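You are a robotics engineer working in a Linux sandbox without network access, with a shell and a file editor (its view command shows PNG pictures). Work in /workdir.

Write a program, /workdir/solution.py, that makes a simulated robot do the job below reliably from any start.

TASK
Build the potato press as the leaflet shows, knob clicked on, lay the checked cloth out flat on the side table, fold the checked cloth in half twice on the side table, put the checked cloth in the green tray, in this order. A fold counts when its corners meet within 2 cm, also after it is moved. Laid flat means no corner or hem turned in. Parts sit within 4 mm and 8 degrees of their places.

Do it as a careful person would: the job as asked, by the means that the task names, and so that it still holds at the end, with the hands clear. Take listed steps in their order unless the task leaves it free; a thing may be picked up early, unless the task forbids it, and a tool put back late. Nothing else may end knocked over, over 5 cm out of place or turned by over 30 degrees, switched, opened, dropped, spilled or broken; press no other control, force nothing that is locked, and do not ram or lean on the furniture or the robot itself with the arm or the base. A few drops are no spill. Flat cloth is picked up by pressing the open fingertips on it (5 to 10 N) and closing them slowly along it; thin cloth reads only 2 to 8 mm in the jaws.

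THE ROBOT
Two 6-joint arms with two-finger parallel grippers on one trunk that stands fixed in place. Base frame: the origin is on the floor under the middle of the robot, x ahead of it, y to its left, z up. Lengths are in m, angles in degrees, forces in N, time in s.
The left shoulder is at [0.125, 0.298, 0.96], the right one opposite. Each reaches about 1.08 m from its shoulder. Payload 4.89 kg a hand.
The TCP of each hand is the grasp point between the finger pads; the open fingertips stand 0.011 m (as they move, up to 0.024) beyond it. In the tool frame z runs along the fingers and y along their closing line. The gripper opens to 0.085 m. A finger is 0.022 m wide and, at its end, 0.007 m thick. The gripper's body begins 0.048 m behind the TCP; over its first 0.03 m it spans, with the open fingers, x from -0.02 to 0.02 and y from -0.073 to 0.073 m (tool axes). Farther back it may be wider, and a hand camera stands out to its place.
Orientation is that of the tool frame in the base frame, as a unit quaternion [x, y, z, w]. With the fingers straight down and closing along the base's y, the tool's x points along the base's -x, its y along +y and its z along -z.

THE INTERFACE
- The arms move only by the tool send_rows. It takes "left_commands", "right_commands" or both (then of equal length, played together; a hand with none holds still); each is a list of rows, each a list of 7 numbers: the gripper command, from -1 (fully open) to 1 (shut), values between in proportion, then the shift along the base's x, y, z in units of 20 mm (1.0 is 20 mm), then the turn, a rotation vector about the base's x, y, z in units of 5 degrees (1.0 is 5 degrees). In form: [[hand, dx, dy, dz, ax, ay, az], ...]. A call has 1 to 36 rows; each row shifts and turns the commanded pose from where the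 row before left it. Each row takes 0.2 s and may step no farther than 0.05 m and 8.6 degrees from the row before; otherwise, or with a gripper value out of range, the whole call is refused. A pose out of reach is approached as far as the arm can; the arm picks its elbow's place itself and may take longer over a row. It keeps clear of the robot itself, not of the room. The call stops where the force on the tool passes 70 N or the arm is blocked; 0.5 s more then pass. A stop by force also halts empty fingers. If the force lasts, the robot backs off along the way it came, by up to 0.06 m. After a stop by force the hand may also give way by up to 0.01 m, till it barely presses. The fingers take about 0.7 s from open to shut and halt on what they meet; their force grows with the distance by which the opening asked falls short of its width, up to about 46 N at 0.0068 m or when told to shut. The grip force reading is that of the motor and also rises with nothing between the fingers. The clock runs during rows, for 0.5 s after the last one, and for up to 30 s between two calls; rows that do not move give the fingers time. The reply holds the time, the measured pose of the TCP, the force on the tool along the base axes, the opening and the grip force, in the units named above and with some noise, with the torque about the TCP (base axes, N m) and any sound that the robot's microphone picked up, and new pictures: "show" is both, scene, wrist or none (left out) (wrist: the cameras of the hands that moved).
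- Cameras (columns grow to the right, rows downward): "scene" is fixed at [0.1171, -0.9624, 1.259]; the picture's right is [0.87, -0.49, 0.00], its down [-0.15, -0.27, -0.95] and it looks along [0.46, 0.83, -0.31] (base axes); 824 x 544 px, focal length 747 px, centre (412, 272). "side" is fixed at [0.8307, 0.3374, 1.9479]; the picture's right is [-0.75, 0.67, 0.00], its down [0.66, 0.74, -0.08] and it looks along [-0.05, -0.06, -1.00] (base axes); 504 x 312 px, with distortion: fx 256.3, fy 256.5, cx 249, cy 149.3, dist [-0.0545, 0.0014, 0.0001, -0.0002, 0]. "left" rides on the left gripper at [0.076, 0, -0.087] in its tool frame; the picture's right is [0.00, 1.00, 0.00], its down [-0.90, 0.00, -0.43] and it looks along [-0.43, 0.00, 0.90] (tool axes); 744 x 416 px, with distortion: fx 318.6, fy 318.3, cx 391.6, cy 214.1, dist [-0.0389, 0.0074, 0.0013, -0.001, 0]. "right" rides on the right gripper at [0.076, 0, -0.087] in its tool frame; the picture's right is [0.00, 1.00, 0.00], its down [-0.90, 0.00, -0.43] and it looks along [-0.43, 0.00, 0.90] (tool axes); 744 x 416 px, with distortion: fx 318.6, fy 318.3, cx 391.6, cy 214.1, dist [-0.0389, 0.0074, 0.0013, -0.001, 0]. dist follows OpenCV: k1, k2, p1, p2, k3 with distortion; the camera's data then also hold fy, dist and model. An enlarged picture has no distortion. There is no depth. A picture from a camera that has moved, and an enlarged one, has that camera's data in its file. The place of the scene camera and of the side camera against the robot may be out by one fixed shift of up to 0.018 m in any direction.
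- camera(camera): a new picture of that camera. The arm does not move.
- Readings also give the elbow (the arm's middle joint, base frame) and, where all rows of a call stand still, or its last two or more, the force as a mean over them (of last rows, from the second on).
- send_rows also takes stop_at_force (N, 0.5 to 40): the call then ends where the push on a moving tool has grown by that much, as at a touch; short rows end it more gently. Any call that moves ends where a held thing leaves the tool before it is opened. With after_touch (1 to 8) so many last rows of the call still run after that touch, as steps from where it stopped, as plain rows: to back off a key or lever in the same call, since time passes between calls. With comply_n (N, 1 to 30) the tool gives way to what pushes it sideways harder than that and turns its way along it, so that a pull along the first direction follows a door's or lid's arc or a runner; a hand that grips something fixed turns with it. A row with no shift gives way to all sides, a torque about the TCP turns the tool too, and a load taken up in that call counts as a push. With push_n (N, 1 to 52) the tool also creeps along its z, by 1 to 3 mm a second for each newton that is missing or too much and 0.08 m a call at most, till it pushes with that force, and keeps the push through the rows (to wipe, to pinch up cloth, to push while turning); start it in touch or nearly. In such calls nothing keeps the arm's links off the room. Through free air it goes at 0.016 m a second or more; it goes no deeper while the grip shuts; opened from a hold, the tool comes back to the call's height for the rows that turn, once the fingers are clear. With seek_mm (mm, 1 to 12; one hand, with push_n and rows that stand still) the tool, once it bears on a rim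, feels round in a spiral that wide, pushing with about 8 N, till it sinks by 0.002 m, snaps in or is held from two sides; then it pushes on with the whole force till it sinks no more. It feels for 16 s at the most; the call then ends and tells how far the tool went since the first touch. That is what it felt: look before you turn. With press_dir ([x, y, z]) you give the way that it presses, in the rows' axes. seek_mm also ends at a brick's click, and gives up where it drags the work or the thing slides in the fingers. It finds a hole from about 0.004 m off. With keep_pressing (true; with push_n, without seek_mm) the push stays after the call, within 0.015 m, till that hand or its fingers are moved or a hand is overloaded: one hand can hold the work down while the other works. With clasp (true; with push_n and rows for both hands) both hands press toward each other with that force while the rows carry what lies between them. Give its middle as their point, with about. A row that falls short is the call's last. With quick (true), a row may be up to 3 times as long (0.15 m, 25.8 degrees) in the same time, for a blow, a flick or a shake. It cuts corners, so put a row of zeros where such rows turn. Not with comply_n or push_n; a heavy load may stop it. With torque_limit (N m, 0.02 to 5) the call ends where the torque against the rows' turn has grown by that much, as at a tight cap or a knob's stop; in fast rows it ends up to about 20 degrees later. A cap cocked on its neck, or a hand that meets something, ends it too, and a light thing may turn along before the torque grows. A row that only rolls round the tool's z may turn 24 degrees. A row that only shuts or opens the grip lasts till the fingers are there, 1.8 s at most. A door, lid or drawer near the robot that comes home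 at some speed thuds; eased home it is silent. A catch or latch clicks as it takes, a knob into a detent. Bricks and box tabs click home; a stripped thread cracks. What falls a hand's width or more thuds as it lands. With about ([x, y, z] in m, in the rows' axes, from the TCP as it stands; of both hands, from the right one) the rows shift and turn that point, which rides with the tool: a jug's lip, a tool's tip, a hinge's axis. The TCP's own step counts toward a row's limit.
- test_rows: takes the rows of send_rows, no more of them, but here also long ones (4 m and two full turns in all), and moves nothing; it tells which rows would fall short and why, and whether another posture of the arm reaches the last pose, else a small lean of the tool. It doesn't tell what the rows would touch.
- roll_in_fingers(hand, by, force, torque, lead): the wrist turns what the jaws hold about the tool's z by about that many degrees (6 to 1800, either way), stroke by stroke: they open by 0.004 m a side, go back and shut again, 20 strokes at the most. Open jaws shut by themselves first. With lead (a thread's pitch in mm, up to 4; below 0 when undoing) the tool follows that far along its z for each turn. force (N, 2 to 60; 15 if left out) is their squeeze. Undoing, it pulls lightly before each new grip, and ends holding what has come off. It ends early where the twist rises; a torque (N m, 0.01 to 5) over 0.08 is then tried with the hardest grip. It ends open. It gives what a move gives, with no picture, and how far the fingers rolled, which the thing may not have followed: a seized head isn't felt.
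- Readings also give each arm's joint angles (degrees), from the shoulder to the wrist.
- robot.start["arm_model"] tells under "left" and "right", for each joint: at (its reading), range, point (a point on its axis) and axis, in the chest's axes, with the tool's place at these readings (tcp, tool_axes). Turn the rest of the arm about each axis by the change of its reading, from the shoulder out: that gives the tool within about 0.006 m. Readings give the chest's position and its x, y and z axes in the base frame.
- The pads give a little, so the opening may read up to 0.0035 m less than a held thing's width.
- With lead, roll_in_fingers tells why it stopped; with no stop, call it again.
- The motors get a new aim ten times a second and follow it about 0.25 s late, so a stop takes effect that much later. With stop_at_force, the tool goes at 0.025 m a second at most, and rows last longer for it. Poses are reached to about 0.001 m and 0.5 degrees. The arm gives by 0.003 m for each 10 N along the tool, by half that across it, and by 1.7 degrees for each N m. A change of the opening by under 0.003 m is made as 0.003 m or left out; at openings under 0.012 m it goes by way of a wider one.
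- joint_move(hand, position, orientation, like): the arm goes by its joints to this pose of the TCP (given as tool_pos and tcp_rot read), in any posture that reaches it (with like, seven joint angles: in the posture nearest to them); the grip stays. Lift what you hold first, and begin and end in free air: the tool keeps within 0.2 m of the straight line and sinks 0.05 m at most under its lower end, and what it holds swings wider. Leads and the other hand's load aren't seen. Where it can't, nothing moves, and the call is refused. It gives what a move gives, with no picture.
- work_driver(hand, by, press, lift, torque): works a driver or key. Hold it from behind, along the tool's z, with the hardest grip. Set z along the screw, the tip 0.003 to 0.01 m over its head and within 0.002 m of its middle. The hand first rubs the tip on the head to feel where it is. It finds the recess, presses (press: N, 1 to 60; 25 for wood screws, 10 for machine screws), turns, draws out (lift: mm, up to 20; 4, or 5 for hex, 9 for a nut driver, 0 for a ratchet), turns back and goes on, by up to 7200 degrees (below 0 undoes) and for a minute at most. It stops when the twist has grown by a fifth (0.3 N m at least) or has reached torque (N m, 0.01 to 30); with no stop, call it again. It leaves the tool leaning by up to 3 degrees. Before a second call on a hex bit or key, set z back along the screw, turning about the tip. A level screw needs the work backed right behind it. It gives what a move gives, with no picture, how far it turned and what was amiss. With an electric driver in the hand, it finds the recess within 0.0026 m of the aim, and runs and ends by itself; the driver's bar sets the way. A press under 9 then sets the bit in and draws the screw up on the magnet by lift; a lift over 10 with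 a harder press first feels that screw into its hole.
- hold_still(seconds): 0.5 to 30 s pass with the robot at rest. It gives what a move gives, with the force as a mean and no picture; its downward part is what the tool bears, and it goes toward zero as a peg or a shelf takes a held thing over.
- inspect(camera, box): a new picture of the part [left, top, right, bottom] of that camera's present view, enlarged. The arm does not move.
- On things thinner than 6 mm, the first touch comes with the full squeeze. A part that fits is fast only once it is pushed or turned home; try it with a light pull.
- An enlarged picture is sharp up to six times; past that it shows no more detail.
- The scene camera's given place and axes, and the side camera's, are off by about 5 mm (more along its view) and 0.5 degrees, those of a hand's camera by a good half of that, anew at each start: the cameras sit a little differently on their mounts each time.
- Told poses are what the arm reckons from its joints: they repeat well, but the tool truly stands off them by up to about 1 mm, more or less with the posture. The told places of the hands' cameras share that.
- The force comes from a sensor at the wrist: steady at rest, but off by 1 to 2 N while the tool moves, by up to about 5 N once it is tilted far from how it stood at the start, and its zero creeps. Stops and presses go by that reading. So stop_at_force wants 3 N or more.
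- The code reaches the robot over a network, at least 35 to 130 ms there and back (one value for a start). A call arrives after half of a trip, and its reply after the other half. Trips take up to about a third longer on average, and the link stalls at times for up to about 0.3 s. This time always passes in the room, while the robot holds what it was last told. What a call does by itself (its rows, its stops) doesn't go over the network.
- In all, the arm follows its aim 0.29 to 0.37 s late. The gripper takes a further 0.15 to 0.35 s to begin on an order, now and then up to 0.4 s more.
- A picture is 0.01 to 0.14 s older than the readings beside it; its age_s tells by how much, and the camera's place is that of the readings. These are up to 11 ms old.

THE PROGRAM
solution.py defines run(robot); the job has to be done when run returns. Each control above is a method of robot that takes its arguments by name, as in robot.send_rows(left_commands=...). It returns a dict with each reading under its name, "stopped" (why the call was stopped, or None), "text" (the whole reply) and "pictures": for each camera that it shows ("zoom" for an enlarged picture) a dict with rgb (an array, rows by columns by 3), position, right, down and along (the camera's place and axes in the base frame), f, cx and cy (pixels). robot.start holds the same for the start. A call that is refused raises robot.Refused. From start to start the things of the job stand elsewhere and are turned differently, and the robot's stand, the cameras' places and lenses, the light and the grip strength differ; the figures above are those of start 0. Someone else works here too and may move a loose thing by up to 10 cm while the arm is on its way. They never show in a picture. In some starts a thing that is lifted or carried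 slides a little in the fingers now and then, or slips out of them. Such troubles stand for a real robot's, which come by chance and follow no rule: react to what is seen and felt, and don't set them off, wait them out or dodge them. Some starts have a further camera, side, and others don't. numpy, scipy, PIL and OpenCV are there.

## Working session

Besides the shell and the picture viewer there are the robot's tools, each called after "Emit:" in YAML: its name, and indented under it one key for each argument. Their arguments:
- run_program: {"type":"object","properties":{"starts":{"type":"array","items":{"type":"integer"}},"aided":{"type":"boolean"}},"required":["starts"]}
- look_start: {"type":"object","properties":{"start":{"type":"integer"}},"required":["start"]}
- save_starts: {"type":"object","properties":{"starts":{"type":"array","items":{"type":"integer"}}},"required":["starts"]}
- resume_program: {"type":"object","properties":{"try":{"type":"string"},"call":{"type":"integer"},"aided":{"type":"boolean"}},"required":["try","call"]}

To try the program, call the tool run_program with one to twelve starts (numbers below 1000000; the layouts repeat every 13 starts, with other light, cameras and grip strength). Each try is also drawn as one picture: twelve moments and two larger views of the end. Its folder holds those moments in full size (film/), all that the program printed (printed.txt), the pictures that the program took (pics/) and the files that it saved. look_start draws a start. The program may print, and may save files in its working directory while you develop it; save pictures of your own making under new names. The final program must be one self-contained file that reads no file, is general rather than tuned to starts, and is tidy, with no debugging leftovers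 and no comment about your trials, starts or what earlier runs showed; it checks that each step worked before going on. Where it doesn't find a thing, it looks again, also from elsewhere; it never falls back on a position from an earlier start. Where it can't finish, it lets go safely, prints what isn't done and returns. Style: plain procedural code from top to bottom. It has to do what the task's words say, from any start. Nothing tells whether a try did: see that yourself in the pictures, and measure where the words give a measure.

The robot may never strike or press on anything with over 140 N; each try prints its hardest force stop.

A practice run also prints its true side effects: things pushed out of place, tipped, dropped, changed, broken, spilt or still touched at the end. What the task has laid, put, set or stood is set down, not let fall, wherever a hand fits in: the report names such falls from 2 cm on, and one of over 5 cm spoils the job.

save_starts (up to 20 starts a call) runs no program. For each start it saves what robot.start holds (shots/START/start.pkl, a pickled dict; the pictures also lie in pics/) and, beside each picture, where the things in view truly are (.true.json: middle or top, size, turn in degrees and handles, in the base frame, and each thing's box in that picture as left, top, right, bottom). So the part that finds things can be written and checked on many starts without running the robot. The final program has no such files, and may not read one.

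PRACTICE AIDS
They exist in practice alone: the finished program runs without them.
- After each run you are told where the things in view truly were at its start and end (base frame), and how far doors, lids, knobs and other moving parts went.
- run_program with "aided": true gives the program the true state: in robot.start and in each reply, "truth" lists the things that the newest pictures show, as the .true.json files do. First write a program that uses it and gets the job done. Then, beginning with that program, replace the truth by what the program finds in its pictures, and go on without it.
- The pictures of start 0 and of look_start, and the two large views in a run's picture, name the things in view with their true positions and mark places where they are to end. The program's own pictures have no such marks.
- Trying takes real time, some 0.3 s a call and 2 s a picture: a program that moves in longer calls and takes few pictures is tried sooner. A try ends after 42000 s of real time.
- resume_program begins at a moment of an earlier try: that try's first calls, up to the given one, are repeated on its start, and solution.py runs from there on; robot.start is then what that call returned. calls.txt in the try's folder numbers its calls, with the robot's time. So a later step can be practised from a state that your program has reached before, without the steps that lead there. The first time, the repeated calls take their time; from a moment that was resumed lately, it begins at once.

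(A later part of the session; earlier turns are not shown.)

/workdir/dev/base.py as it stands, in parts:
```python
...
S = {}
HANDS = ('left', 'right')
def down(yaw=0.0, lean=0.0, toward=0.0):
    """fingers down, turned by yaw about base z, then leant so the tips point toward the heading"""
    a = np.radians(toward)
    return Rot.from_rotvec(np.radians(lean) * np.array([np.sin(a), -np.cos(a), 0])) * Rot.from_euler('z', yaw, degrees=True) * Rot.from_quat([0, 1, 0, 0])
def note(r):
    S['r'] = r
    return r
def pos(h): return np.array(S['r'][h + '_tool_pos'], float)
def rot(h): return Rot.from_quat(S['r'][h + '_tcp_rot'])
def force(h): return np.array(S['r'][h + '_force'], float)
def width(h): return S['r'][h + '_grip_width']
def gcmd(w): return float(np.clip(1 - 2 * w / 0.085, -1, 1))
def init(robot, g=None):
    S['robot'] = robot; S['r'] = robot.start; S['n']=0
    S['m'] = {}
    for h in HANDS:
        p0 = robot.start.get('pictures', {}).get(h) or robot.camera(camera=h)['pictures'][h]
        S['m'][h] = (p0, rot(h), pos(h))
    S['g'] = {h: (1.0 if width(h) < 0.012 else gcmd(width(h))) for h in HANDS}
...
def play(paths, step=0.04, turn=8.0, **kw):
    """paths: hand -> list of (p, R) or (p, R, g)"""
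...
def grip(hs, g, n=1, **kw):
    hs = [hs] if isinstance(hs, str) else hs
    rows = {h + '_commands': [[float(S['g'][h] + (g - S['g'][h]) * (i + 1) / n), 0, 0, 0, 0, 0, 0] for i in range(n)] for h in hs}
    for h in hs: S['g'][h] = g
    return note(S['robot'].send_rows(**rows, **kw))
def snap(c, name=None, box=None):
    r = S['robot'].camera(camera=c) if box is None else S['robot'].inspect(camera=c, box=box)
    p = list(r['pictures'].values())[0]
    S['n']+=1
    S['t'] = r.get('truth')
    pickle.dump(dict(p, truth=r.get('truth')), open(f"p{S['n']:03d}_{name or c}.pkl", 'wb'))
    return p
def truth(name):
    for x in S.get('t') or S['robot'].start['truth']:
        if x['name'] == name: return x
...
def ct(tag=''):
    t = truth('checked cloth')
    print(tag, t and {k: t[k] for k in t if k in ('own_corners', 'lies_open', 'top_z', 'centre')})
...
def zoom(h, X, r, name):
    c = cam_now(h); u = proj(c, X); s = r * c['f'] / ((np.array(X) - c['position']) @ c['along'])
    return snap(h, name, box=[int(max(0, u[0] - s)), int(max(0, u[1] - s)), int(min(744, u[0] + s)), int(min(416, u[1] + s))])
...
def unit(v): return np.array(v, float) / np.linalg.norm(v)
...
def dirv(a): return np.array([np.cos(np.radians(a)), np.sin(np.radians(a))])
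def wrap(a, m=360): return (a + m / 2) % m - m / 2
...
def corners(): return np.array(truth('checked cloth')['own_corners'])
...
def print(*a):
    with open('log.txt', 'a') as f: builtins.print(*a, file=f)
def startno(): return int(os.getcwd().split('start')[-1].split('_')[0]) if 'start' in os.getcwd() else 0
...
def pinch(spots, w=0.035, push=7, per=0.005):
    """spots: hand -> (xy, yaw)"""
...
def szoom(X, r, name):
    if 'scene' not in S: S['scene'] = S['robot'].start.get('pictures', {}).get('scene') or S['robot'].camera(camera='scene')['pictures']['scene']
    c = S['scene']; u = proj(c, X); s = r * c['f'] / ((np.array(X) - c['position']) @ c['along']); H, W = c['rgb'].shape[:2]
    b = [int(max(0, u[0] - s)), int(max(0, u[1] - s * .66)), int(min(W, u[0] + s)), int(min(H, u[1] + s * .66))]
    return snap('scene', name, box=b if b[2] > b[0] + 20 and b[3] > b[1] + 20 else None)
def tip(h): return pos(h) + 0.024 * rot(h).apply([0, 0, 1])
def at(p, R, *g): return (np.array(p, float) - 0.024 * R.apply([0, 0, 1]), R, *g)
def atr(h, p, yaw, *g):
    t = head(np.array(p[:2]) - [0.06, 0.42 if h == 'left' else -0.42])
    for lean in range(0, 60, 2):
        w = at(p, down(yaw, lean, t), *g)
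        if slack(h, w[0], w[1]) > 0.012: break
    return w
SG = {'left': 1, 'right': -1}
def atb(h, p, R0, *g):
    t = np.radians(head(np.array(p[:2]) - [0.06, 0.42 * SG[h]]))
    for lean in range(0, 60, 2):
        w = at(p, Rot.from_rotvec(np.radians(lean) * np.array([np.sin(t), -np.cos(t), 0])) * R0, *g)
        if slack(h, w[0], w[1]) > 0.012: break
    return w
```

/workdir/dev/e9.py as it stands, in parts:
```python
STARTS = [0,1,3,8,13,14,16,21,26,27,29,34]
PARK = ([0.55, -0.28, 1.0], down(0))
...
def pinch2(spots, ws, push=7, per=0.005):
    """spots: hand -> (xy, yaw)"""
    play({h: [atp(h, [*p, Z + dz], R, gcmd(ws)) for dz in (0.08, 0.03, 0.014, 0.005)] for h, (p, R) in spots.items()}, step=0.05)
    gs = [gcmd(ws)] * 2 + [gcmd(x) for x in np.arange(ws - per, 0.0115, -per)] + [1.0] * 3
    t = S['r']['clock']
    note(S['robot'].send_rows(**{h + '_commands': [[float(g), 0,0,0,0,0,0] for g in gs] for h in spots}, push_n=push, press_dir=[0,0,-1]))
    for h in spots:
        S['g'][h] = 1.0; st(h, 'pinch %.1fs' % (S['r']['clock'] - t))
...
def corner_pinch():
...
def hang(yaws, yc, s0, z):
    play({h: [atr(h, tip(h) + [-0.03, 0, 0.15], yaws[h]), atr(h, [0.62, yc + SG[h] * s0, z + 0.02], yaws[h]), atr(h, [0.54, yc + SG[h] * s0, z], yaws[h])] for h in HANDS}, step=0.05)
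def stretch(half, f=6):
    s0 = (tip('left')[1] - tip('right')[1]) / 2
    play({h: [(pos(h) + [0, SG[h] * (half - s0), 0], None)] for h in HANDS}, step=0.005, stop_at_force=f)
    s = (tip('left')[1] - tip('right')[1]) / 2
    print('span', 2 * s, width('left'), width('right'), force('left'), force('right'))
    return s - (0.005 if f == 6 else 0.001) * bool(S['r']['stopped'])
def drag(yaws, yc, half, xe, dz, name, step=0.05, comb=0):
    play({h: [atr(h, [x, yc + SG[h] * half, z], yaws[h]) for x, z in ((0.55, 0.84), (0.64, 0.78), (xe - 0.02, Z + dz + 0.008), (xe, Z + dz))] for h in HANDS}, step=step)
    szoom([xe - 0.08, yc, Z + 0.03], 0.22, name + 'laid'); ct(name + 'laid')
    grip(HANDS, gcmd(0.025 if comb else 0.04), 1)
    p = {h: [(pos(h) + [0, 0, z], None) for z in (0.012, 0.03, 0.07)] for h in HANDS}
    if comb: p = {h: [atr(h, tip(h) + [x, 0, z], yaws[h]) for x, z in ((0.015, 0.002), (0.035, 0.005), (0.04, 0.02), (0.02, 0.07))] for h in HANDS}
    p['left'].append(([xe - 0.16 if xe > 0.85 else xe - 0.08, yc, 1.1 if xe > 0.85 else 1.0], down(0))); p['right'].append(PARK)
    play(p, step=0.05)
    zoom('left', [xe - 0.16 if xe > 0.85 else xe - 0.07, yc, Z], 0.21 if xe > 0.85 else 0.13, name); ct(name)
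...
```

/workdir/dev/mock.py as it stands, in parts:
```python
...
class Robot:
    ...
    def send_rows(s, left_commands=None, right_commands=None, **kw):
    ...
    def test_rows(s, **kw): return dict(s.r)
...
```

View /workdir/m.png

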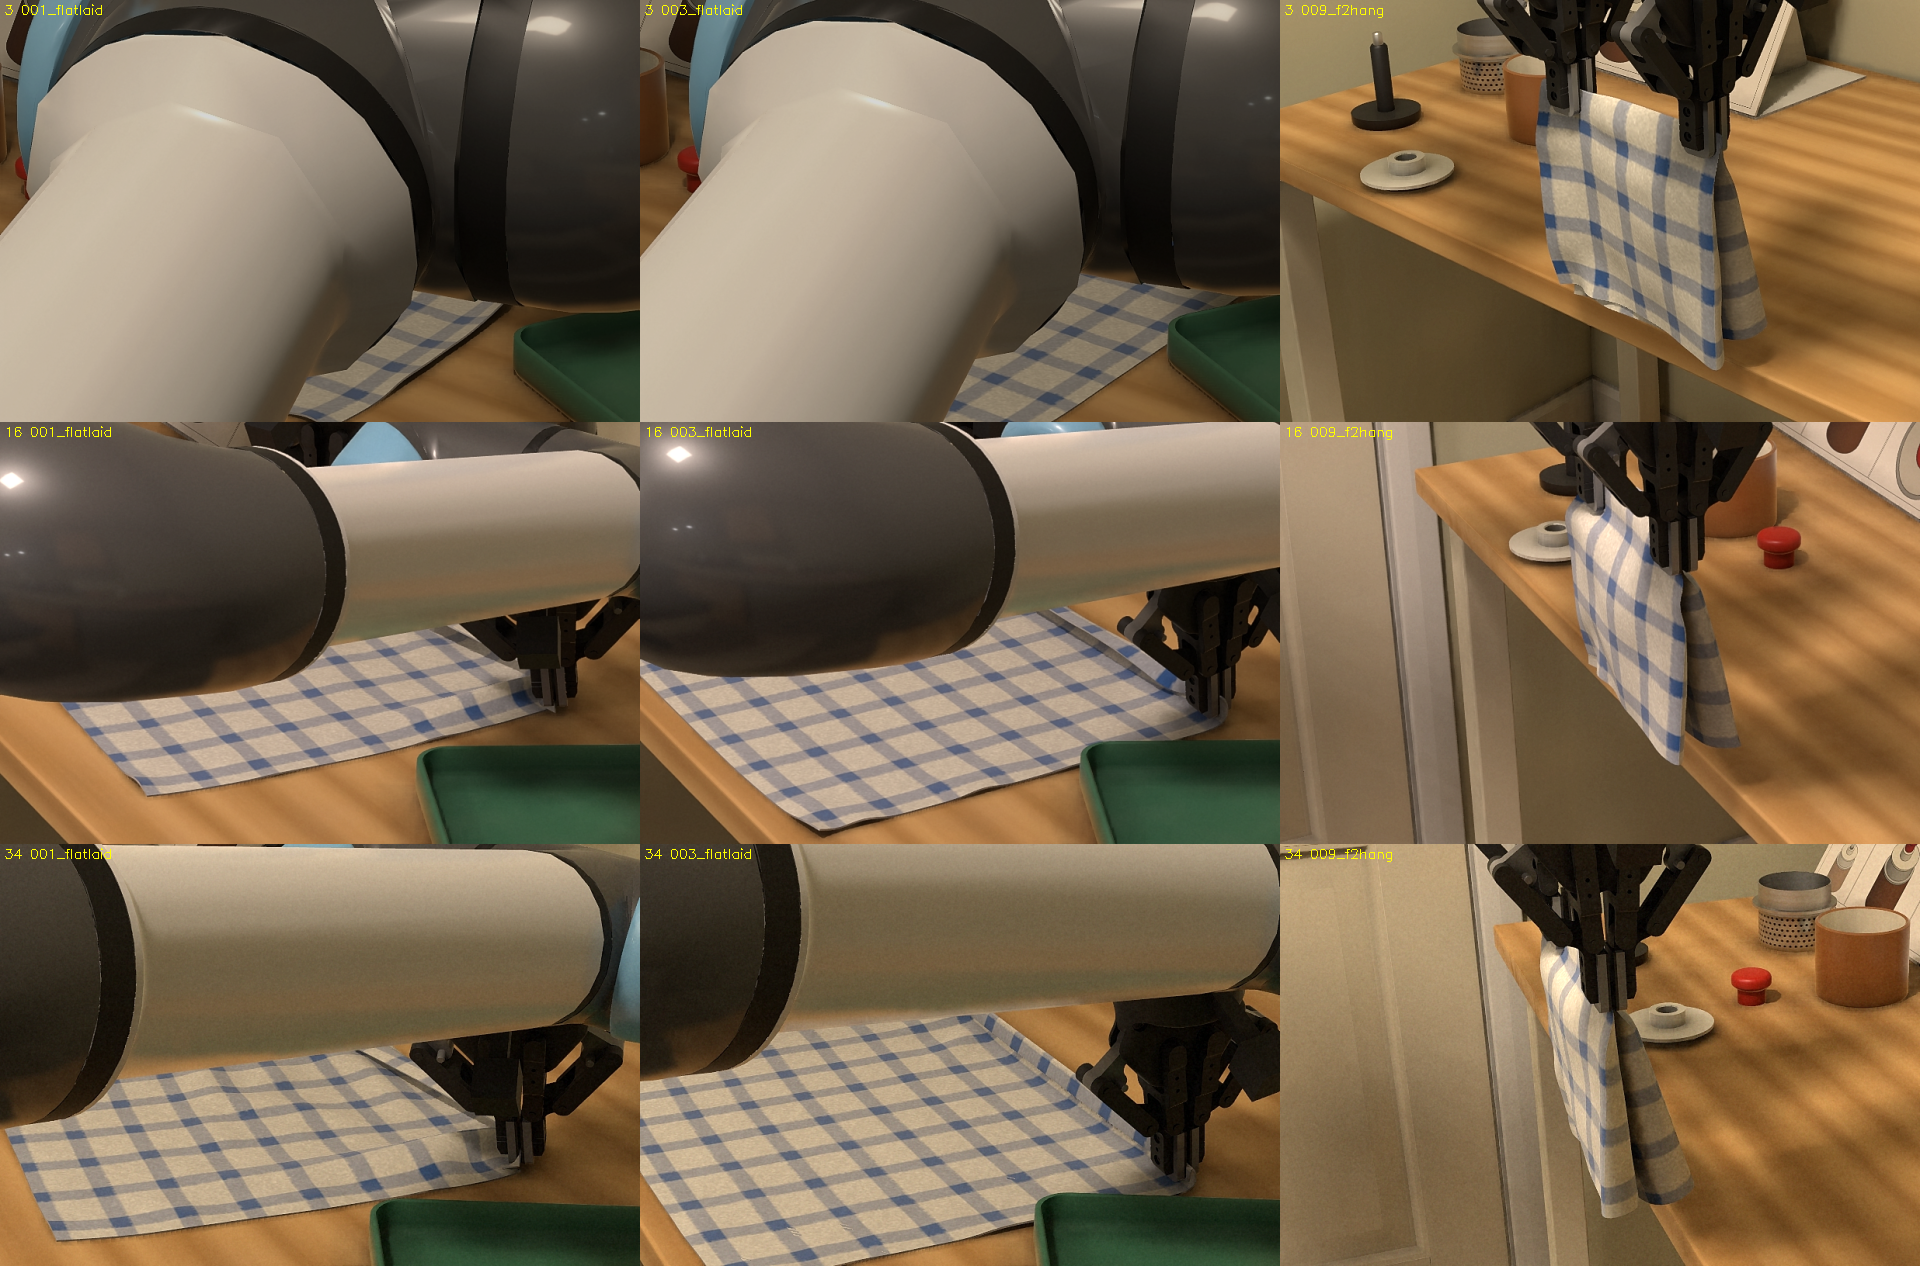

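```bash
cd /workdir
python - <<'E'
s=open('dev/e9.py').read()
head=s[:s.index('def drag(')]
new='''def flat_view(yc, name):
    play({'left': [([0.87, yc, 1.16], down(0), -1.0) if False else atr('left', [0.72, yc, 1.136], 0, -1.0)], 'right': [(*PARK, -1.0)]}, step=0.05)
    zoom('left', [0.78, yc, Z], 0.24, name); ct(name)
def drag(yaws, yc, half, xe, comb):
    play({h: [atr(h, [x, yc + SG[h] * half, z], yaws[h]) for x, z in ((0.55, 0.84), (0.64, 0.78), (xe - 0.02, Z + 0.015), (xe, Z + 0.007))] for h in HANDS}, step=0.05)
    grip(HANDS, gcmd(0.025 if comb else 0.04), 1)
    way = {0: ((0, 0, 0.012), (0, 0, 0.03), (0, 0, 0.07)), 1: ((0.015, 0, 0.002), (0.035, 0, 0.005), (0.04, 0, 0.02), (0.02, 0, 0.07)),
           2: ((0.012, 0.001, 0.002), (0.024, 0.004, 0.001), (0.036, 0.010, -0.002), (0.046, 0.016, -0.003), (0.046, 0.016, -0.003), (0.048, 0.018, 0.02), (0.02, 0.01, 0.07))}[comb]
    play({h: [atr(h, tip(h) + [x, SG[h] * y, z], yaws[h]) for x, y, z in way] for h in HANDS}, step=0.05)
def square():
    c = corners()[:, :2]; o = np.argsort(c[:,0]); near = sorted(o[:2], key=lambda i: -c[i,1]); far = sorted(o[2:], key=lambda i: -c[i,1])
    return c, near, far
def iron(mode):
    c, near, far = square(); v = unit(c[near[0]] - c[near[1]]); u = np.array([v[1], -v[0]]); m = c[near].mean(0)
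    C = {h: m + 0.33 * u + SG[h] * 0.165 * v for h in HANDS}; D = {h: unit(u + SG[h] * v) for h in HANDS}
    way = ((-0.06, 0.06), (-0.05, 0.012), (-0.03, 0.008), (-0.018, 0.004), (-0.008, 0.0025))
    Yw = {h: head(D[h]) - 90 * SG[h] for h in HANDS}
    play({h: [atr(h, [*(C[h] + s * D[h]), Z + z + 0.002], Yw[h], 1.0) for s, z in way] for h in HANDS}, step=0.05)
    if mode == 2:
        note(S['robot'].send_rows(**{h + '_commands': [[1.0, 0, 0, 0, 0, 0, 0]] * 8 for h in HANDS}, push_n=5, press_dir=[0, 0, -1]))
    print('iron', tip('left'), tip('right'), force('left'), force('right')); snap('left', 'iron'); ct('iron')
    play({h: [atr(h, tip(h) + [0, 0, z], Yw[h]) for z in (0.02, 0.08)] for h in HANDS}, step=0.05)
def tested(path):
    rows = {}
    for h in path:
        cur = (pos(h), rot(h)); rows[h + '_commands'] = []
        for w in path[h]:
            rows[h + '_commands'].append([1.0, *map(float, (w[0] - cur[0]) / 0.02), *map(float, (w[1] * cur[1].inv()).as_rotvec(degrees=True) / 5)]); cur = w
    return S['robot'].test_rows(**rows)['text']
def run(robot):
    init(robot)
    idx = STARTS.index(startno())
    IR = (idx + idx // 4) % 3; W2 = [0.05, 0.08][(idx + idx // 4) % 2]; over = [0.016, 0.022, 0.028][idx // 4]
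    print('start', startno(), 'iron', IR, W2, over)
    c = corners(); m = np.array(truth('checked cloth')['centre'])
    tr = truth('cloth tray'); a = np.radians(tr['yaw'] % 90); ty = tr['top'][1] + 0.115 * (np.cos(a) + np.sin(a)) - 0.008
    yc = ty + 0.016 + 0.165
    d = unit((m - c[3])[:2]); yl = wrap(head(d) + 90, 180); relL = head(d) - yl
    p = c[3,:2] + 0.016 * d
    play({'left': [([p[0]-0.05, p[1], 0.95], down(yl), gcmd(0.045))], 'right': [([0.6,0.0,1.0], down(20))]}, step=0.05)
    d = unit((m - c[0])[:2] * [1, 0.5]); yr = 0.5 * (head(d) + 35)
    pinch({'left': (p, yl)}, 0.04)
    pinch({'right': (c[0,:2] + 0.015 * d, yr)}, 0.04)
    yaws = {'left': wrap(-70 - relL), 'right': 50}
    hang(yaws, yc, 0.11, 1.06); half = stretch(0.155)
    drag(yaws, yc, half, 0.94, 0); flat_view(yc, 'flat')
    Y = {'left': -90, 'right': 90}
    for k in range(3):
        c = corners(); sides = np.linalg.norm(c - np.roll(c, 1, 0), axis=1)
        print('sides', sides.round(3), truth('checked cloth')['lies_open'])
        if k and sides.min() > 0.3 and truth('checked cloth')['lies_open'] > 0.93: break
        if k == 2 or truth('checked cloth')['lies_open'] < 0.5 or not corner_pinch(): return
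        hang(Y, yc, 0.13, 1.06); half = stretch(0.165, 4)
        drag(Y, yc, half, 0.92 if IR else 0.91, 1 if IR else 2)
        if IR:
            snap('left', 'combed'); ct('combed'); iron(IR)
        flat_view(yc, 'flat')
    Y1 = {'left': 0, 'right': 0}
    for k in range(2):
        c, near, far = square()
        mid = {'left': c[far].mean(0), 'right': c[near].mean(0)}; v = unit(c[near[0]] - c[near[1]]); u = np.array([v[1], -v[0]])
        mid['left'] = mid['right'] + 0.33 * u
        pinch2({h: (mid[h] - SG[h] * 0.014 * u, head(u) + Y1[h]) for h in HANDS}, 0.05)
        play({h: [(pos(h) + [0, 0, 0.02], None)] for h in HANDS}, step=0.02)
        print('F1PINCH', width('left'), width('right')); snap('right', 'f1p'); ct('f1p')
        if min(width(h) for h in HANDS) > 0.0009: break
        grip(HANDS, gcmd(0.05)); play({h: [(pos(h) + [0, 0, 0.05], None)] for h in HANDS}); snap('left', 'miss')
    else: return
    half = np.linalg.norm(tip('left') - tip('right')) / 2; ye = ty + 0.06
    way = [(yc, 0.86), (yc + 0.02, 0.92), (ty + 0.31, 0.92), (ty + 0.32, 0.895), (ty + 0.27, 0.865), (ty + 0.22, 0.82), (ty + 0.16, 0.775), (ty + 0.11, 0.755), (ye, 0.748)]
    play({h: [atr(h, [0.785 + SG[h] * half, y, z], Y1[h]) for y, z in way] for h in HANDS}, step=0.03)
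    grip(HANDS, gcmd(0.04), 1)
    p = {h: [(pos(h) + [0, 0, z], None) for z in (0.012, 0.03, 0.07)] for h in HANDS}
    p['right'].append(([0.55, -0.15, 0.95], down(45))); p['left'].append(([0.85, yc, 0.95], down(-45)))
    p['right'].append(([0.55, -0.2, 0.95], down(90))); p['left'].append(([0.785, ye + 0.06, 1.0], down(-90)))
    play(p, step=0.05)
    zoom('left', [0.785, ye + 0.06, Z], 0.2, 'f1'); ct('f1')
    c1 = corners(); print('GAPS1', (c1[[near[0], far[0]]] - c1[[near[1], far[1]]]).round(3).tolist())
    c = corners()[:, :2]
    u = unit(c[far[0]] - c[near[0]]); v = np.array([-u[1], u[0]]); m = c[near].mean(0) + 0.165 * u
    gap = abs((c[near[0]] - c[near[1]]) @ v)
    spots = {'left': m - (0.013 + gap / 2) * v, 'right': m - (0.162 - 0.017) * v}
    pinch2({h: (spots[h], head(u) + Y[h]) for h in HANDS}, W2)
    play({h: [(pos(h) + [0, 0, 0.03], None)] for h in HANDS}, step=0.015)
    print('F2PINCH', width('left'), width('right')); snap('right', 'f2p'); snap('left', 'f2p')
    half = np.linalg.norm(spots['left'] - spots['right']) / 2; yc = ty + 0.14
    def low(h, x, z, lean, *g): return atb(h, [x, yc + SG[h] * half, z], down(Y[h], lean, 0), *g)
    play({h: [atr(h, [*tip(h)[:2], 0.92], Y[h]), low(h, 0.87, 0.92, 10), low(h, 0.88, 0.90, 15)] for h in HANDS}, step=0.04)
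    snap('right', 'f2hang'); ct('f2hang')
    xe = 0.6 - over + 0.5 * W2 - 0.002
    play({h: [low(h, x, z, l) for x, z, l in ((0.82, 0.865, 15), (0.76, 0.81, 20), (0.70, 0.768, 28), (0.65, 0.754, 35), (xe, 0.75, 40))] for h in HANDS}, step=0.03)
    szoom([0.66, yc, Z + 0.03], 0.15, 'f2laid'); ct('f2laid')
    play({h: [low(h, xe, 0.753, 40, gcmd(0.02))] * 3 for h in HANDS})
    p = {h: [(pos(h) - s * rot(h).apply([0, 0, 1]), None) for s in (0.015, 0.035, 0.08)] for h in HANDS}
    p['left'].append(([0.66, yc + 0.0, 0.98], down(-90), -1.0)); p['right'].append(([0.55, yc - 0.25, 0.95], down(90), gcmd(0.05)))
    play(p, step=0.03)
    zoom('left', [0.66, yc, Z], 0.15, 'f2'); ct('f2')
    c = corners(); print('GAPS2', (c - c.mean(0)).round(3).tolist())
    szoom([0.62, yc, Z], 0.12, 'f2side')
    def low(h, x, z, lean, *g): return at([x, yc + SG[h] * half, z], down(Y[h], lean, 0), *g)
    play({h: [at([0.58, yc + SG[h] * 0.09, 0.88], down(Y[h], 30, 0), gcmd(0.05)), low(h, 0.54, 0.78, 72), low(h, 0.555, 0.742, 72), low(h, 0.593, 0.736, 72)] for h in HANDS}, step=0.04)
    snap('left', 'clamp0'); szoom([0.6, yc, Z], 0.08, 'clamp0s')
    play({h: [low(h, 0.596, 0.742, 72, gcmd(0.03)), low(h, 0.598, 0.745, 72, gcmd(0.015)), low(h, 0.598, 0.745, 72, 1.0)] for h in HANDS}, step=0.003)
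    grip(HANDS, 1.0, 1)
    print('CLAMP', width('left'), width('right')); snap('left', 'clamp1'); szoom([0.6, yc, Z], 0.08, 'clamp1s')
    play({h: [low(h, 0.6, 0.77, 68), low(h, 0.68, 0.88, 45), low(h, 0.72, 0.94, 25)] for h in HANDS}, step=0.04)
    szoom([0.72, yc, 0.85], 0.18, 'carry'); ct('carry'); print('HELD', width('left'), width('right'))
    T = np.array(tr['top'][:2]); a0 = (tr['yaw'] + 45) % 90 - 45; best = None
    for a in (a0, a0 - 90 * np.sign(a0)):
        d = dirv(a); n = dirv(a + 90)
        path = {h: [atb(h, [*((T + [0.72, yc]) / 2 + SG[h] * half * dirv(a / 2 + 90)), 0.95], down(a / 2 + Y[h], 20, a / 2))] for h in HANDS}
        for h in HANDS:
            for s, z in ((0.07, 0.19), (0.09, 0.175), (0.088, 0.15), (0.055, 0.128), (0.0, 0.072), (-0.042, 0.026), (-0.065, 0.011)):
                path[h].append(atb(h, [*(T + s * d + SG[h] * half * n), 0.744 + z], down(a + Y[h], 15, a)))
        t = tested(path); print('TEST', a, t[:300].replace('\\n', ' | '))
        if best is None or ('meet' in best[1] and 'meet' not in t): best = (path, t)
    play(best[0], step=0.03)
    szoom([*T, Z + 0.03], 0.2, 'intray'); ct('intray')
    grip(HANDS, gcmd(0.02), 1)
    p = {h: [(pos(h) - s * rot(h).apply([0, 0, 1]), None) for s in (0.02, 0.04, 0.1)] for h in HANDS}
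    p['left'].append(([0.6, 0.3, 1.05], down(0))); p['right'].append(atr('right', [T[0] - 0.03, T[1], 1.02], 0, -1.0))
    play(p, step=0.04)
    zoom('right', [*T, Z], 0.17, 'end'); ct('end')
    c = corners(); print('GAPS3', (c - c.mean(0)).round(3).tolist())
'''
open('dev/e10.py','w').write(head+new)
E
cat dev/base.py dev/e10.py > solution.py; for s in 0 1 3 8; do python dev/mock.py $s flat | tail -4; done; cat /tmp/mock_start8/log.txt | cut -c1-150 | tail -12
```

```text
calls 40 clock 94.99999999999999
calls 42 clock 98.99999999999997
calls 43 clock 100.5
calls 40 clock 96.19999999999997
f2hang {'centre': [0.862, 0.168, 0.761], 'top_z': 0.817, 'own_corners': [[0.625, 0.02, 0.741], [0.95, 0.02, 0.741], [0.95, 0.345, 0.741], [0.625, 0.34
f2laid {'centre': [0.862, 0.168, 0.761], 'top_z': 0.817, 'own_corners': [[0.625, 0.02, 0.741], [0.95, 0.02, 0.741], [0.95, 0.345, 0.741], [0.625, 0.34
f2 {'centre': [0.862, 0.168, 0.761], 'top_z': 0.817, 'own_corners': [[0.625, 0.02, 0.741], [0.95, 0.02, 0.741], [0.95, 0.345, 0.741], [0.625, 0.345, 0
GAPS2 [[-0.162, -0.162, 0.0], [0.162, -0.162, 0.0], [0.162, 0.162, 0.0], [-0.162, 0.162, 0.0]]
CLAMP 0.002 0.002
carry {'centre': [0.862, 0.168, 0.761], 'top_z': 0.817, 'own_corners': [[0.625, 0.02, 0.741], [0.95, 0.02, 0.741], [0.95, 0.345, 0.741], [0.625, 0.345
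HELD 0.002 0.002
TEST -26.0 
TEST 64.0 
intray {'centre': [0.862, 0.168, 0.761], 'top_z': 0.817, 'own_corners': [[0.625, 0.02, 0.741], [0.95, 0.02, 0.741], [0.95, 0.345, 0.741], [0.625, 0.34
end {'centre': [0.862, 0.168, 0.761], 'top_z': 0.817, 'own_corners': [[0.625, 0.02, 0.741], [0.95, 0.02, 0.741], [0.95, 0.345, 0.741], [0.625, 0.345, 
GAPS3 [[-0.162, -0.162, 0.0], [0.162, -0.162, 0.0], [0.162, 0.162, 0.0], [-0.162, 0.162, 0.0]]
```

Emit:
run_program:
  starts: [0,1,3,8,13,14,16,21,26,27,29,34]
  aided: true

```text
start 0: the program ran to its end; ended at 177 s after 71 calls; force stops 1, the hardest at 136 N; side effects: none; picture: runs/011_start0/film.png
truly, at the start (base frame, m): press beaker middle [0.871, 0.436, 0.777], turned 27.0 degrees; press sieve middle [0.883, 0.665, 0.775], turned -50.0 degrees; press plunger middle [0.741, 0.639, 0.789], turned 76.0 degrees; guide lid middle [0.746, 0.454, 0.751], turned -90.0 degrees; press knob middle [0.671, 0.362, 0.755], turned -75.0 degrees; checked cloth middle [0.858, 0.165, 0.759], its own corners [[0.773, 0.204, 0.749], [0.833, 0.106, 0.741], [0.955, 0.112, 0.741], [0.897, 0.312, 0.741]], 28% lying open; side table top [0.895, 0.2, 0.74], turned -90.0 degrees; cloth tray top [0.909, -0.182, 0.744], turned -58.0 degrees
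truly, at the end (base frame, m): press beaker middle [0.871, 0.436, 0.777], turned 27.0 degrees; press sieve middle [0.883, 0.665, 0.775], turned -50.0 degrees; press plunger middle [0.741, 0.639, 0.789], turned 76.0 degrees; guide lid middle [0.746, 0.454, 0.751], turned -90.0 degrees; press knob middle [0.649, 0.357, 0.758], turned -88.0 degrees; checked cloth middle [0.923, -0.208, 0.755], its own corners [[0.934, -0.191, 0.745], [0.974, -0.197, 0.745], [0.948, -0.081, 0.749], [0.901, -0.095, 0.75]], 28% lying open; side table top [0.895, 0.2, 0.74], turned -90.0 degrees; cloth tray top [0.912, -0.186, 0.744], turned -60.0 degrees; green tray middle [0.912, -0.186, 0.752], turned -60.0 degrees

start 1: the program ran to its end; ended at 149 s after 63 calls; force stops 0; side effects: none; picture: runs/011_start1/film.png
truly, at the start (base frame, m): press beaker middle [0.867, 0.509, 0.777], turned 35.0 degrees; press sieve middle [0.884, 0.685, 0.775], turned -173.0 degrees; press plunger middle [0.764, 0.662, 0.789], turned 48.0 degrees; guide lid middle [0.738, 0.516, 0.751], turned -85.0 degrees; press knob middle [0.851, 0.386, 0.755], turned 57.0 degrees; checked cloth middle [0.905, 0.208, 0.76], its own corners [[0.807, 0.223, 0.75], [0.872, 0.165, 0.741], [0.994, 0.139, 0.741], [0.984, 0.364, 0.747]], 32% lying open; cloth tray top [0.868, -0.178, 0.744], turned -65.0 degrees; green tray middle [0.868, -0.178, 0.752], turned -65.0 degrees
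truly, at the end (base frame, m): press beaker middle [0.867, 0.509, 0.777], turned 35.0 degrees; press sieve middle [0.884, 0.685, 0.775], turned -173.0 degrees; press plunger middle [0.764, 0.662, 0.789], turned 48.0 degrees; guide lid middle [0.738, 0.516, 0.751], turned -85.0 degrees; press knob middle [0.851, 0.386, 0.755], turned 57.0 degrees; checked cloth middle [0.861, -0.215, 0.75], its own corners [[0.934, -0.128, 0.75], [0.948, -0.156, 0.745], [0.895, -0.111, 0.77], [0.895, -0.111, 0.749]], 28% lying open; side table top [0.895, 0.2, 0.74], turned -90.0 degrees; cloth tray top [0.871, -0.184, 0.744], turned -67.0 degrees; green tray middle [0.871, -0.184, 0.752], turned -67.0 degrees

start 3: the program ran to its end; ended at 148 s after 64 calls; force stops 0; side effects: none; picture: runs/011_start3/film.png
truly, at the start (base frame, m): press beaker middle [0.817, 0.53, 0.777], turned 169.0 degrees; press sieve middle [0.876, 0.699, 0.775], turned 37.0 degrees; press plunger middle [0.726, 0.694, 0.789], turned 96.0 degrees; guide lid middle [0.646, 0.539, 0.751], turned -51.0 degrees; press knob middle [0.812, 0.414, 0.755], turned -63.0 degrees; checked cloth middle [0.887, 0.206, 0.762], its own corners [[0.796, 0.22, 0.749], [0.854, 0.148, 0.741], [0.96, 0.128, 0.741], [0.965, 0.355, 0.762]], 29% lying open; cloth tray top [0.848, -0.153, 0.744], turned -117.0 degrees; green tray middle [0.848, -0.153, 0.752], turned -117.0 degrees
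truly, at the end (base frame, m): press beaker middle [0.817, 0.53, 0.777], turned 169.0 degrees; press sieve middle [0.876, 0.699, 0.775], turned 37.0 degrees; press plunger middle [0.726, 0.694, 0.789], turned 96.0 degrees; guide lid middle [0.646, 0.539, 0.751], turned -51.0 degrees; press knob middle [0.812, 0.414, 0.755], turned -63.0 degrees; checked cloth middle [0.934, -0.218, 0.768], its own corners [[0.834, -0.225, 0.745], [0.891, -0.212, 0.745], [0.912, -0.172, 0.745], [0.874, -0.185, 0.745]], 19% lying open; side table top [0.895, 0.2, 0.74], turned -90.0 degrees; cloth tray top [0.848, -0.153, 0.744], turned -117.0 degrees; green tray middle [0.848, -0.153, 0.752], turned -117.0 degrees

start 8: the program ran to its end; ended at 136 s after 59 calls; force stops 0; side effects: none; picture: runs/011_start8/film.png
truly, at the start (base frame, m): press beaker middle [0.9, 0.45, 0.777], turned -45.0 degrees; press sieve middle [0.899, 0.63, 0.775], turned -164.0 degrees; press plunger middle [0.696, 0.642, 0.789], turned 173.0 degrees; guide lid middle [0.69, 0.422, 0.751], turned 70.0 degrees; press knob middle [0.789, 0.468, 0.755], turned 10.0 degrees; checked cloth middle [0.862, 0.168, 0.761], its own corners [[0.777, 0.213, 0.752], [0.827, 0.123, 0.741], [0.923, 0.07, 0.741], [0.964, 0.298, 0.741]], 30% lying open; side table top [0.895, 0.2, 0.74], turned -90.0 degrees; cloth tray top [0.858, -0.165, 0.744], turned -116.0 degrees; door lever middle [0.489, 0.972, 1.021], turned to -0.0 degrees (shut 0.0, open 40.0)
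truly, at the end (base frame, m): press beaker middle [0.9, 0.45, 0.777], turned -45.0 degrees; press sieve middle [0.899, 0.63, 0.775], turned -164.0 degrees; press plunger middle [0.696, 0.642, 0.789], turned 173.0 degrees; guide lid middle [0.69, 0.422, 0.751], turned 70.0 degrees; press knob middle [0.789, 0.468, 0.755], turned 10.0 degrees; checked cloth middle [0.849, -0.091, 0.761], its own corners [[0.779, 0.006, 0.743], [0.755, -0.042, 0.745], [0.948, -0.16, 0.78], [0.934, -0.132, 0.766]], 19% lying open; side table top [0.895, 0.2, 0.74], turned -90.0 degrees; cloth tray top [0.87, -0.163, 0.744], turned -123.0 degrees; green tray middle [0.87, -0.163, 0.752], turned -123.0 degrees
truly, parts that move: door lever turns from 0 (shut) to 40 (open) degrees: -0 at the start, -0 to -0 on the way, -0 at the end

start 13: the program ran to its end; ended at 153 s after 70 calls; force stops 0; side effects: none; picture: runs/011_start13/film.png
truly, at the start (base frame, m): press beaker middle [0.871, 0.436, 0.777], turned 27.0 degrees; press sieve middle [0.883, 0.665, 0.775], turned -50.0 degrees; press plunger middle [0.741, 0.639, 0.789], turned 76.0 degrees; guide lid middle [0.746, 0.454, 0.751], turned -90.0 degrees; press knob middle [0.671, 0.362, 0.755], turned -75.0 degrees; checked cloth middle [0.858, 0.165, 0.759], its own corners [[0.773, 0.204, 0.749], [0.833, 0.106, 0.741], [0.955, 0.112, 0.741], [0.897, 0.312, 0.741]], 28% lying open; cloth tray top [0.909, -0.182, 0.744], turned -58.0 degrees
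truly, at the end (base frame, m): press beaker middle [0.871, 0.436, 0.777], turned 27.0 degrees; press sieve middle [0.883, 0.665, 0.775], turned -50.0 degrees; press plunger middle [0.741, 0.639, 0.789], turned 76.0 degrees; guide lid middle [0.746, 0.454, 0.751], turned -90.0 degrees; press knob middle [0.657, 0.362, 0.758], turned -89.0 degrees; checked cloth middle [0.911, -0.18, 0.748], its own corners [[0.938, -0.07, 0.745], [0.945, -0.071, 0.745], [0.942, -0.066, 0.757], [0.921, -0.079, 0.745]], 27% lying open; side table top [0.895, 0.2, 0.74], turned -90.0 degrees; cloth tray top [0.911, -0.187, 0.744], turned -59.0 degrees; green tray middle [0.911, -0.187, 0.752], turned -59.0 degrees

start 14: the program ran to its end; ended at 136 s after 59 calls; force stops 0; side effects: none; picture: runs/011_start14/film.png
truly, at the start (base frame, m): press beaker middle [0.868, 0.509, 0.777], turned 35.0 degrees; press sieve middle [0.884, 0.684, 0.775], turned -173.0 degrees; press plunger middle [0.764, 0.662, 0.789], turned 48.0 degrees; guide lid middle [0.738, 0.516, 0.751], turned -85.0 degrees; press knob middle [0.851, 0.386, 0.755], turned 57.0 degrees; checked cloth middle [0.905, 0.207, 0.76], its own corners [[0.807, 0.223, 0.75], [0.872, 0.164, 0.741], [0.994, 0.139, 0.741], [0.984, 0.364, 0.747]], 32% lying open; side table top [0.895, 0.2, 0.74], turned -90.0 degrees; cloth tray top [0.868, -0.178, 0.744], turned -65.0 degrees; door lever middle [0.489, 0.972, 1.021], turned to -0.0 degrees (shut 0.0, open 40.0)
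truly, at the end (base frame, m): press beaker middle [0.868, 0.509, 0.777], turned 35.0 degrees; press sieve middle [0.884, 0.684, 0.775], turned -173.0 degrees; press plunger middle [0.764, 0.662, 0.789], turned 48.0 degrees; guide lid middle [0.738, 0.516, 0.751], turned -85.0 degrees; press knob middle [0.851, 0.386, 0.755], turned 57.0 degrees; checked cloth middle [0.865, -0.177, 0.75], its own corners [[0.912, -0.077, 0.745], [0.917, -0.071, 0.745], [0.897, -0.063, 0.749], [0.876, -0.084, 0.745]], 27% lying open; side table top [0.895, 0.2, 0.74], turned -90.0 degrees; cloth tray top [0.874, -0.188, 0.744], turned -69.0 degrees; green tray middle [0.874, -0.188, 0.752], turned -69.0 degrees
truly, parts that move: door lever turns from 0 (shut) to 40 (open) degrees: -0 at the start, -0 to -0 on the way, -0 at the end

start 16: the program ran to its end; ended at 152 s after 63 calls; force stops 0; side effects: none; picture: runs/011_start16/film.png
truly, at the start (base frame, m): press beaker middle [0.817, 0.53, 0.777], turned 169.0 degrees; press sieve middle [0.876, 0.699, 0.775], turned 37.0 degrees; press plunger middle [0.726, 0.694, 0.789], turned 96.0 degrees; guide lid middle [0.646, 0.539, 0.751], turned -51.0 degrees; press knob middle [0.812, 0.414, 0.755], turned -63.0 degrees; checked cloth middle [0.887, 0.206, 0.762], its own corners [[0.796, 0.22, 0.749], [0.854, 0.148, 0.741], [0.96, 0.128, 0.741], [0.965, 0.355, 0.762]], 29% lying open; side table top [0.895, 0.2, 0.74], turned -90.0 degrees; cloth tray top [0.848, -0.153, 0.744], turned -117.0 degrees; door lever middle [0.489, 0.972, 1.021], turned to -0.0 degrees (shut 0.0, open 40.0)
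truly, at the end (base frame, m): press beaker middle [0.817, 0.53, 0.777], turned 169.0 degrees; press sieve middle [0.876, 0.699, 0.775], turned 37.0 degrees; press plunger middle [0.726, 0.694, 0.789], turned 96.0 degrees; guide lid middle [0.646, 0.539, 0.751], turned -51.0 degrees; press knob middle [0.812, 0.414, 0.755], turned -63.0 degrees; checked cloth middle [0.849, -0.18, 0.757], its own corners [[0.779, -0.187, 0.745], [0.801, -0.174, 0.745], [0.974, -0.107, 0.754], [0.945, -0.113, 0.745]], 29% lying open; side table top [0.895, 0.2, 0.74], turned -90.0 degrees; cloth tray top [0.848, -0.153, 0.744], turned -117.0 degrees; green tray middle [0.848, -0.153, 0.752], turned -117.0 degrees
truly, parts that move: door lever turns from 0 (shut) to 40 (open) degrees: -0 at the start, -0 to -0 on the way, -0 at the end

start 21: the program ran to its end; ended at 174 s after 70 calls; force stops 0; side effects: none; picture: runs/011_start21/film.png
truly, at the start (base frame, m): press beaker middle [0.9, 0.45, 0.777], turned -45.0 degrees; press sieve middle [0.899, 0.63, 0.775], turned -164.0 degrees; press plunger middle [0.696, 0.642, 0.789], turned 173.0 degrees; guide lid middle [0.69, 0.422, 0.751], turned 70.0 degrees; press knob middle [0.789, 0.468, 0.755], turned 10.0 degrees; checked cloth middle [0.862, 0.168, 0.761], its own corners [[0.777, 0.213, 0.752], [0.827, 0.123, 0.741], [0.923, 0.07, 0.741], [0.964, 0.298, 0.741]], 30% lying open; side table top [0.895, 0.2, 0.74], turned -90.0 degrees; cloth tray top [0.858, -0.165, 0.744], turned -116.0 degrees; green tray middle [0.858, -0.165, 0.752], turned -116.0 degrees
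truly, at the end (base frame, m): press beaker middle [0.9, 0.45, 0.777], turned -45.0 degrees; press sieve middle [0.899, 0.63, 0.775], turned -164.0 degrees; press plunger middle [0.696, 0.642, 0.789], turned 173.0 degrees; guide lid middle [0.69, 0.422, 0.751], turned 70.0 degrees; press knob middle [0.789, 0.468, 0.755], turned 10.0 degrees; checked cloth middle [0.863, -0.157, 0.749], its own corners [[0.967, -0.122, 0.745], [0.97, -0.128, 0.745], [0.968, -0.115, 0.75], [0.954, -0.116, 0.745]], 27% lying open; side table top [0.895, 0.2, 0.74], turned -90.0 degrees; cloth tray top [0.858, -0.165, 0.744], turned -116.0 degrees; green tray middle [0.858, -0.165, 0.752], turned -116.0 degrees

start 26: the program ran to its end; ended at 186 s after 69 calls; force stops 0; side effects: none; picture: runs/011_start26/film.png
truly, at the start (base frame, m): press beaker middle [0.871, 0.436, 0.777], turned 27.0 degrees; press sieve middle [0.883, 0.665, 0.775], turned -50.0 degrees; press plunger middle [0.741, 0.639, 0.789], turned 76.0 degrees; guide lid middle [0.746, 0.454, 0.751], turned -90.0 degrees; press knob middle [0.671, 0.362, 0.755], turned -75.0 degrees; checked cloth middle [0.858, 0.165, 0.759], its own corners [[0.773, 0.204, 0.749], [0.833, 0.106, 0.741], [0.955, 0.112, 0.741], [0.897, 0.312, 0.741]], 28% lying open; side table top [0.895, 0.2, 0.74], turned -90.0 degrees; cloth tray top [0.909, -0.182, 0.744], turned -58.0 degrees
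truly, at the end (base frame, m): press beaker middle [0.871, 0.436, 0.777], turned 27.0 degrees; press sieve middle [0.883, 0.665, 0.775], turned -50.0 degrees; press plunger middle [0.741, 0.639, 0.789], turned 76.0 degrees; guide lid middle [0.746, 0.454, 0.751], turned -90.0 degrees; press knob middle [0.647, 0.361, 0.755], turned -57.0 degrees; checked cloth middle [0.906, -0.182, 0.75], its own corners [[0.942, -0.073, 0.745], [0.949, -0.078, 0.746], [0.935, -0.067, 0.76], [0.893, -0.089, 0.745]], 26% lying open; side table top [0.895, 0.2, 0.74], turned -90.0 degrees; cloth tray top [0.912, -0.191, 0.744], turned -60.0 degrees; green tray middle [0.912, -0.191, 0.752], turned -60.0 degrees

start 27: the program ran to its end; ended at 147 s after 64 calls; force stops 0; side effects: none; picture: runs/011_start27/film.png
truly, at the start (base frame, m): press beaker middle [0.868, 0.509, 0.777], turned 35.0 degrees; press sieve middle [0.884, 0.684, 0.775], turned -173.0 degrees; press plunger middle [0.764, 0.662, 0.789], turned 48.0 degrees; guide lid middle [0.738, 0.516, 0.751], turned -85.0 degrees; press knob middle [0.851, 0.386, 0.755], turned 57.0 degrees; checked cloth middle [0.905, 0.207, 0.76], its own corners [[0.807, 0.223, 0.75], [0.872, 0.164, 0.741], [0.994, 0.139, 0.741], [0.984, 0.364, 0.747]], 32% lying open; side table top [0.895, 0.2, 0.74], turned -90.0 degrees; cloth tray top [0.868, -0.178, 0.744], turned -65.0 degrees
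truly, at the end (base frame, m): press beaker middle [0.868, 0.509, 0.777], turned 35.0 degrees; press sieve middle [0.884, 0.684, 0.775], turned -173.0 degrees; press plunger middle [0.764, 0.662, 0.789], turned 48.0 degrees; guide lid middle [0.738, 0.516, 0.751], turned -85.0 degrees; press knob middle [0.851, 0.386, 0.755], turned 57.0 degrees; checked cloth middle [0.859, -0.179, 0.748], its own corners [[0.897, -0.074, 0.746], [0.905, -0.076, 0.745], [0.901, -0.071, 0.755], [0.884, -0.077, 0.745]], 27% lying open; side table top [0.895, 0.2, 0.74], turned -90.0 degrees; cloth tray top [0.868, -0.178, 0.744], turned -65.0 degrees; green tray middle [0.868, -0.178, 0.752], turned -65.0 degrees

start 29: the program ran to its end; ended at 147 s after 59 calls; force stops 0; side effects: none; picture: runs/011_start29/film.png
truly, at the start (base frame, m): press beaker middle [0.817, 0.53, 0.777], turned 169.0 degrees; press sieve middle [0.876, 0.699, 0.775], turned 37.0 degrees; press plunger middle [0.726, 0.694, 0.789], turned 96.0 degrees; guide lid middle [0.646, 0.539, 0.751], turned -51.0 degrees; press knob middle [0.812, 0.414, 0.755], turned -63.0 degrees; checked cloth middle [0.887, 0.206, 0.762], its own corners [[0.796, 0.22, 0.749], [0.854, 0.148, 0.741], [0.96, 0.128, 0.741], [0.965, 0.355, 0.762]], 29% lying open; side table top [0.895, 0.2, 0.74], turned -90.0 degrees; cloth tray top [0.848, -0.153, 0.744], turned -117.0 degrees; door lever middle [0.489, 0.972, 1.021], turned to -0.0 degrees (shut 0.0, open 40.0); green tray middle [0.848, -0.153, 0.752], turned -117.0 degrees
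truly, at the end (base frame, m): press beaker middle [0.817, 0.53, 0.777], turned 169.0 degrees; press sieve middle [0.876, 0.699, 0.775], turned 37.0 degrees; press plunger middle [0.726, 0.694, 0.789], turned 96.0 degrees; guide lid middle [0.646, 0.539, 0.751], turned -51.0 degrees; press knob middle [0.812, 0.414, 0.755], turned -63.0 degrees; checked cloth middle [0.845, -0.147, 0.748], its own corners [[0.948, -0.11, 0.745], [0.952, -0.113, 0.745], [0.954, -0.103, 0.755], [0.936, -0.102, 0.745]], 27% lying open; side table top [0.895, 0.2, 0.74], turned -90.0 degrees; cloth tray top [0.848, -0.153, 0.744], turned -117.0 degrees; green tray middle [0.848, -0.153, 0.752], turned -117.0 degrees
truly, parts that move: door lever turns from 0 (shut) to 40 (open) degrees: -0 at the start, -0 to -0 on the way, -0 at the end

start 34: the program ran to its end; ended at 145 s after 69 calls; force stops 0; side effects: none; picture: runs/011_start34/film.png
truly, at the start (base frame, m): press beaker middle [0.9, 0.45, 0.777], turned -45.0 degrees; press sieve middle [0.899, 0.63, 0.775], turned -164.0 degrees; press plunger middle [0.696, 0.642, 0.789], turned 173.0 degrees; guide lid middle [0.69, 0.422, 0.751], turned 70.0 degrees; press knob middle [0.789, 0.468, 0.755], turned 10.0 degrees; checked cloth middle [0.862, 0.168, 0.761], its own corners [[0.777, 0.213, 0.752], [0.827, 0.123, 0.741], [0.923, 0.07, 0.741], [0.964, 0.298, 0.741]], 30% lying open; side table top [0.895, 0.2, 0.74], turned -90.0 degrees; cloth tray top [0.858, -0.165, 0.744], turned -116.0 degrees; door lever middle [0.489, 0.972, 1.021], turned to -0.0 degrees (shut 0.0, open 40.0)
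truly, at the end (base frame, m): press beaker middle [0.9, 0.45, 0.777], turned -45.0 degrees; press sieve middle [0.899, 0.63, 0.775], turned -164.0 degrees; press plunger middle [0.696, 0.642, 0.789], turned 173.0 degrees; guide lid middle [0.69, 0.422, 0.751], turned 70.0 degrees; press knob middle [0.789, 0.468, 0.755], turned 10.0 degrees; checked cloth middle [0.853, -0.155, 0.748], its own corners [[0.967, -0.111, 0.746], [0.954, -0.139, 0.747], [0.954, -0.133, 0.757], [0.932, -0.109, 0.748]], 29% lying open; side table top [0.895, 0.2, 0.74], turned -90.0 degrees; cloth tray top [0.858, -0.165, 0.744], turned -116.0 degrees; green tray middle [0.858, -0.165, 0.752], turned -116.0 degrees
truly, parts that move: door lever turns from 0 (shut) to 40 (open) degrees: -0 at the start, -0 to -0 on the way, -0 at the end
```

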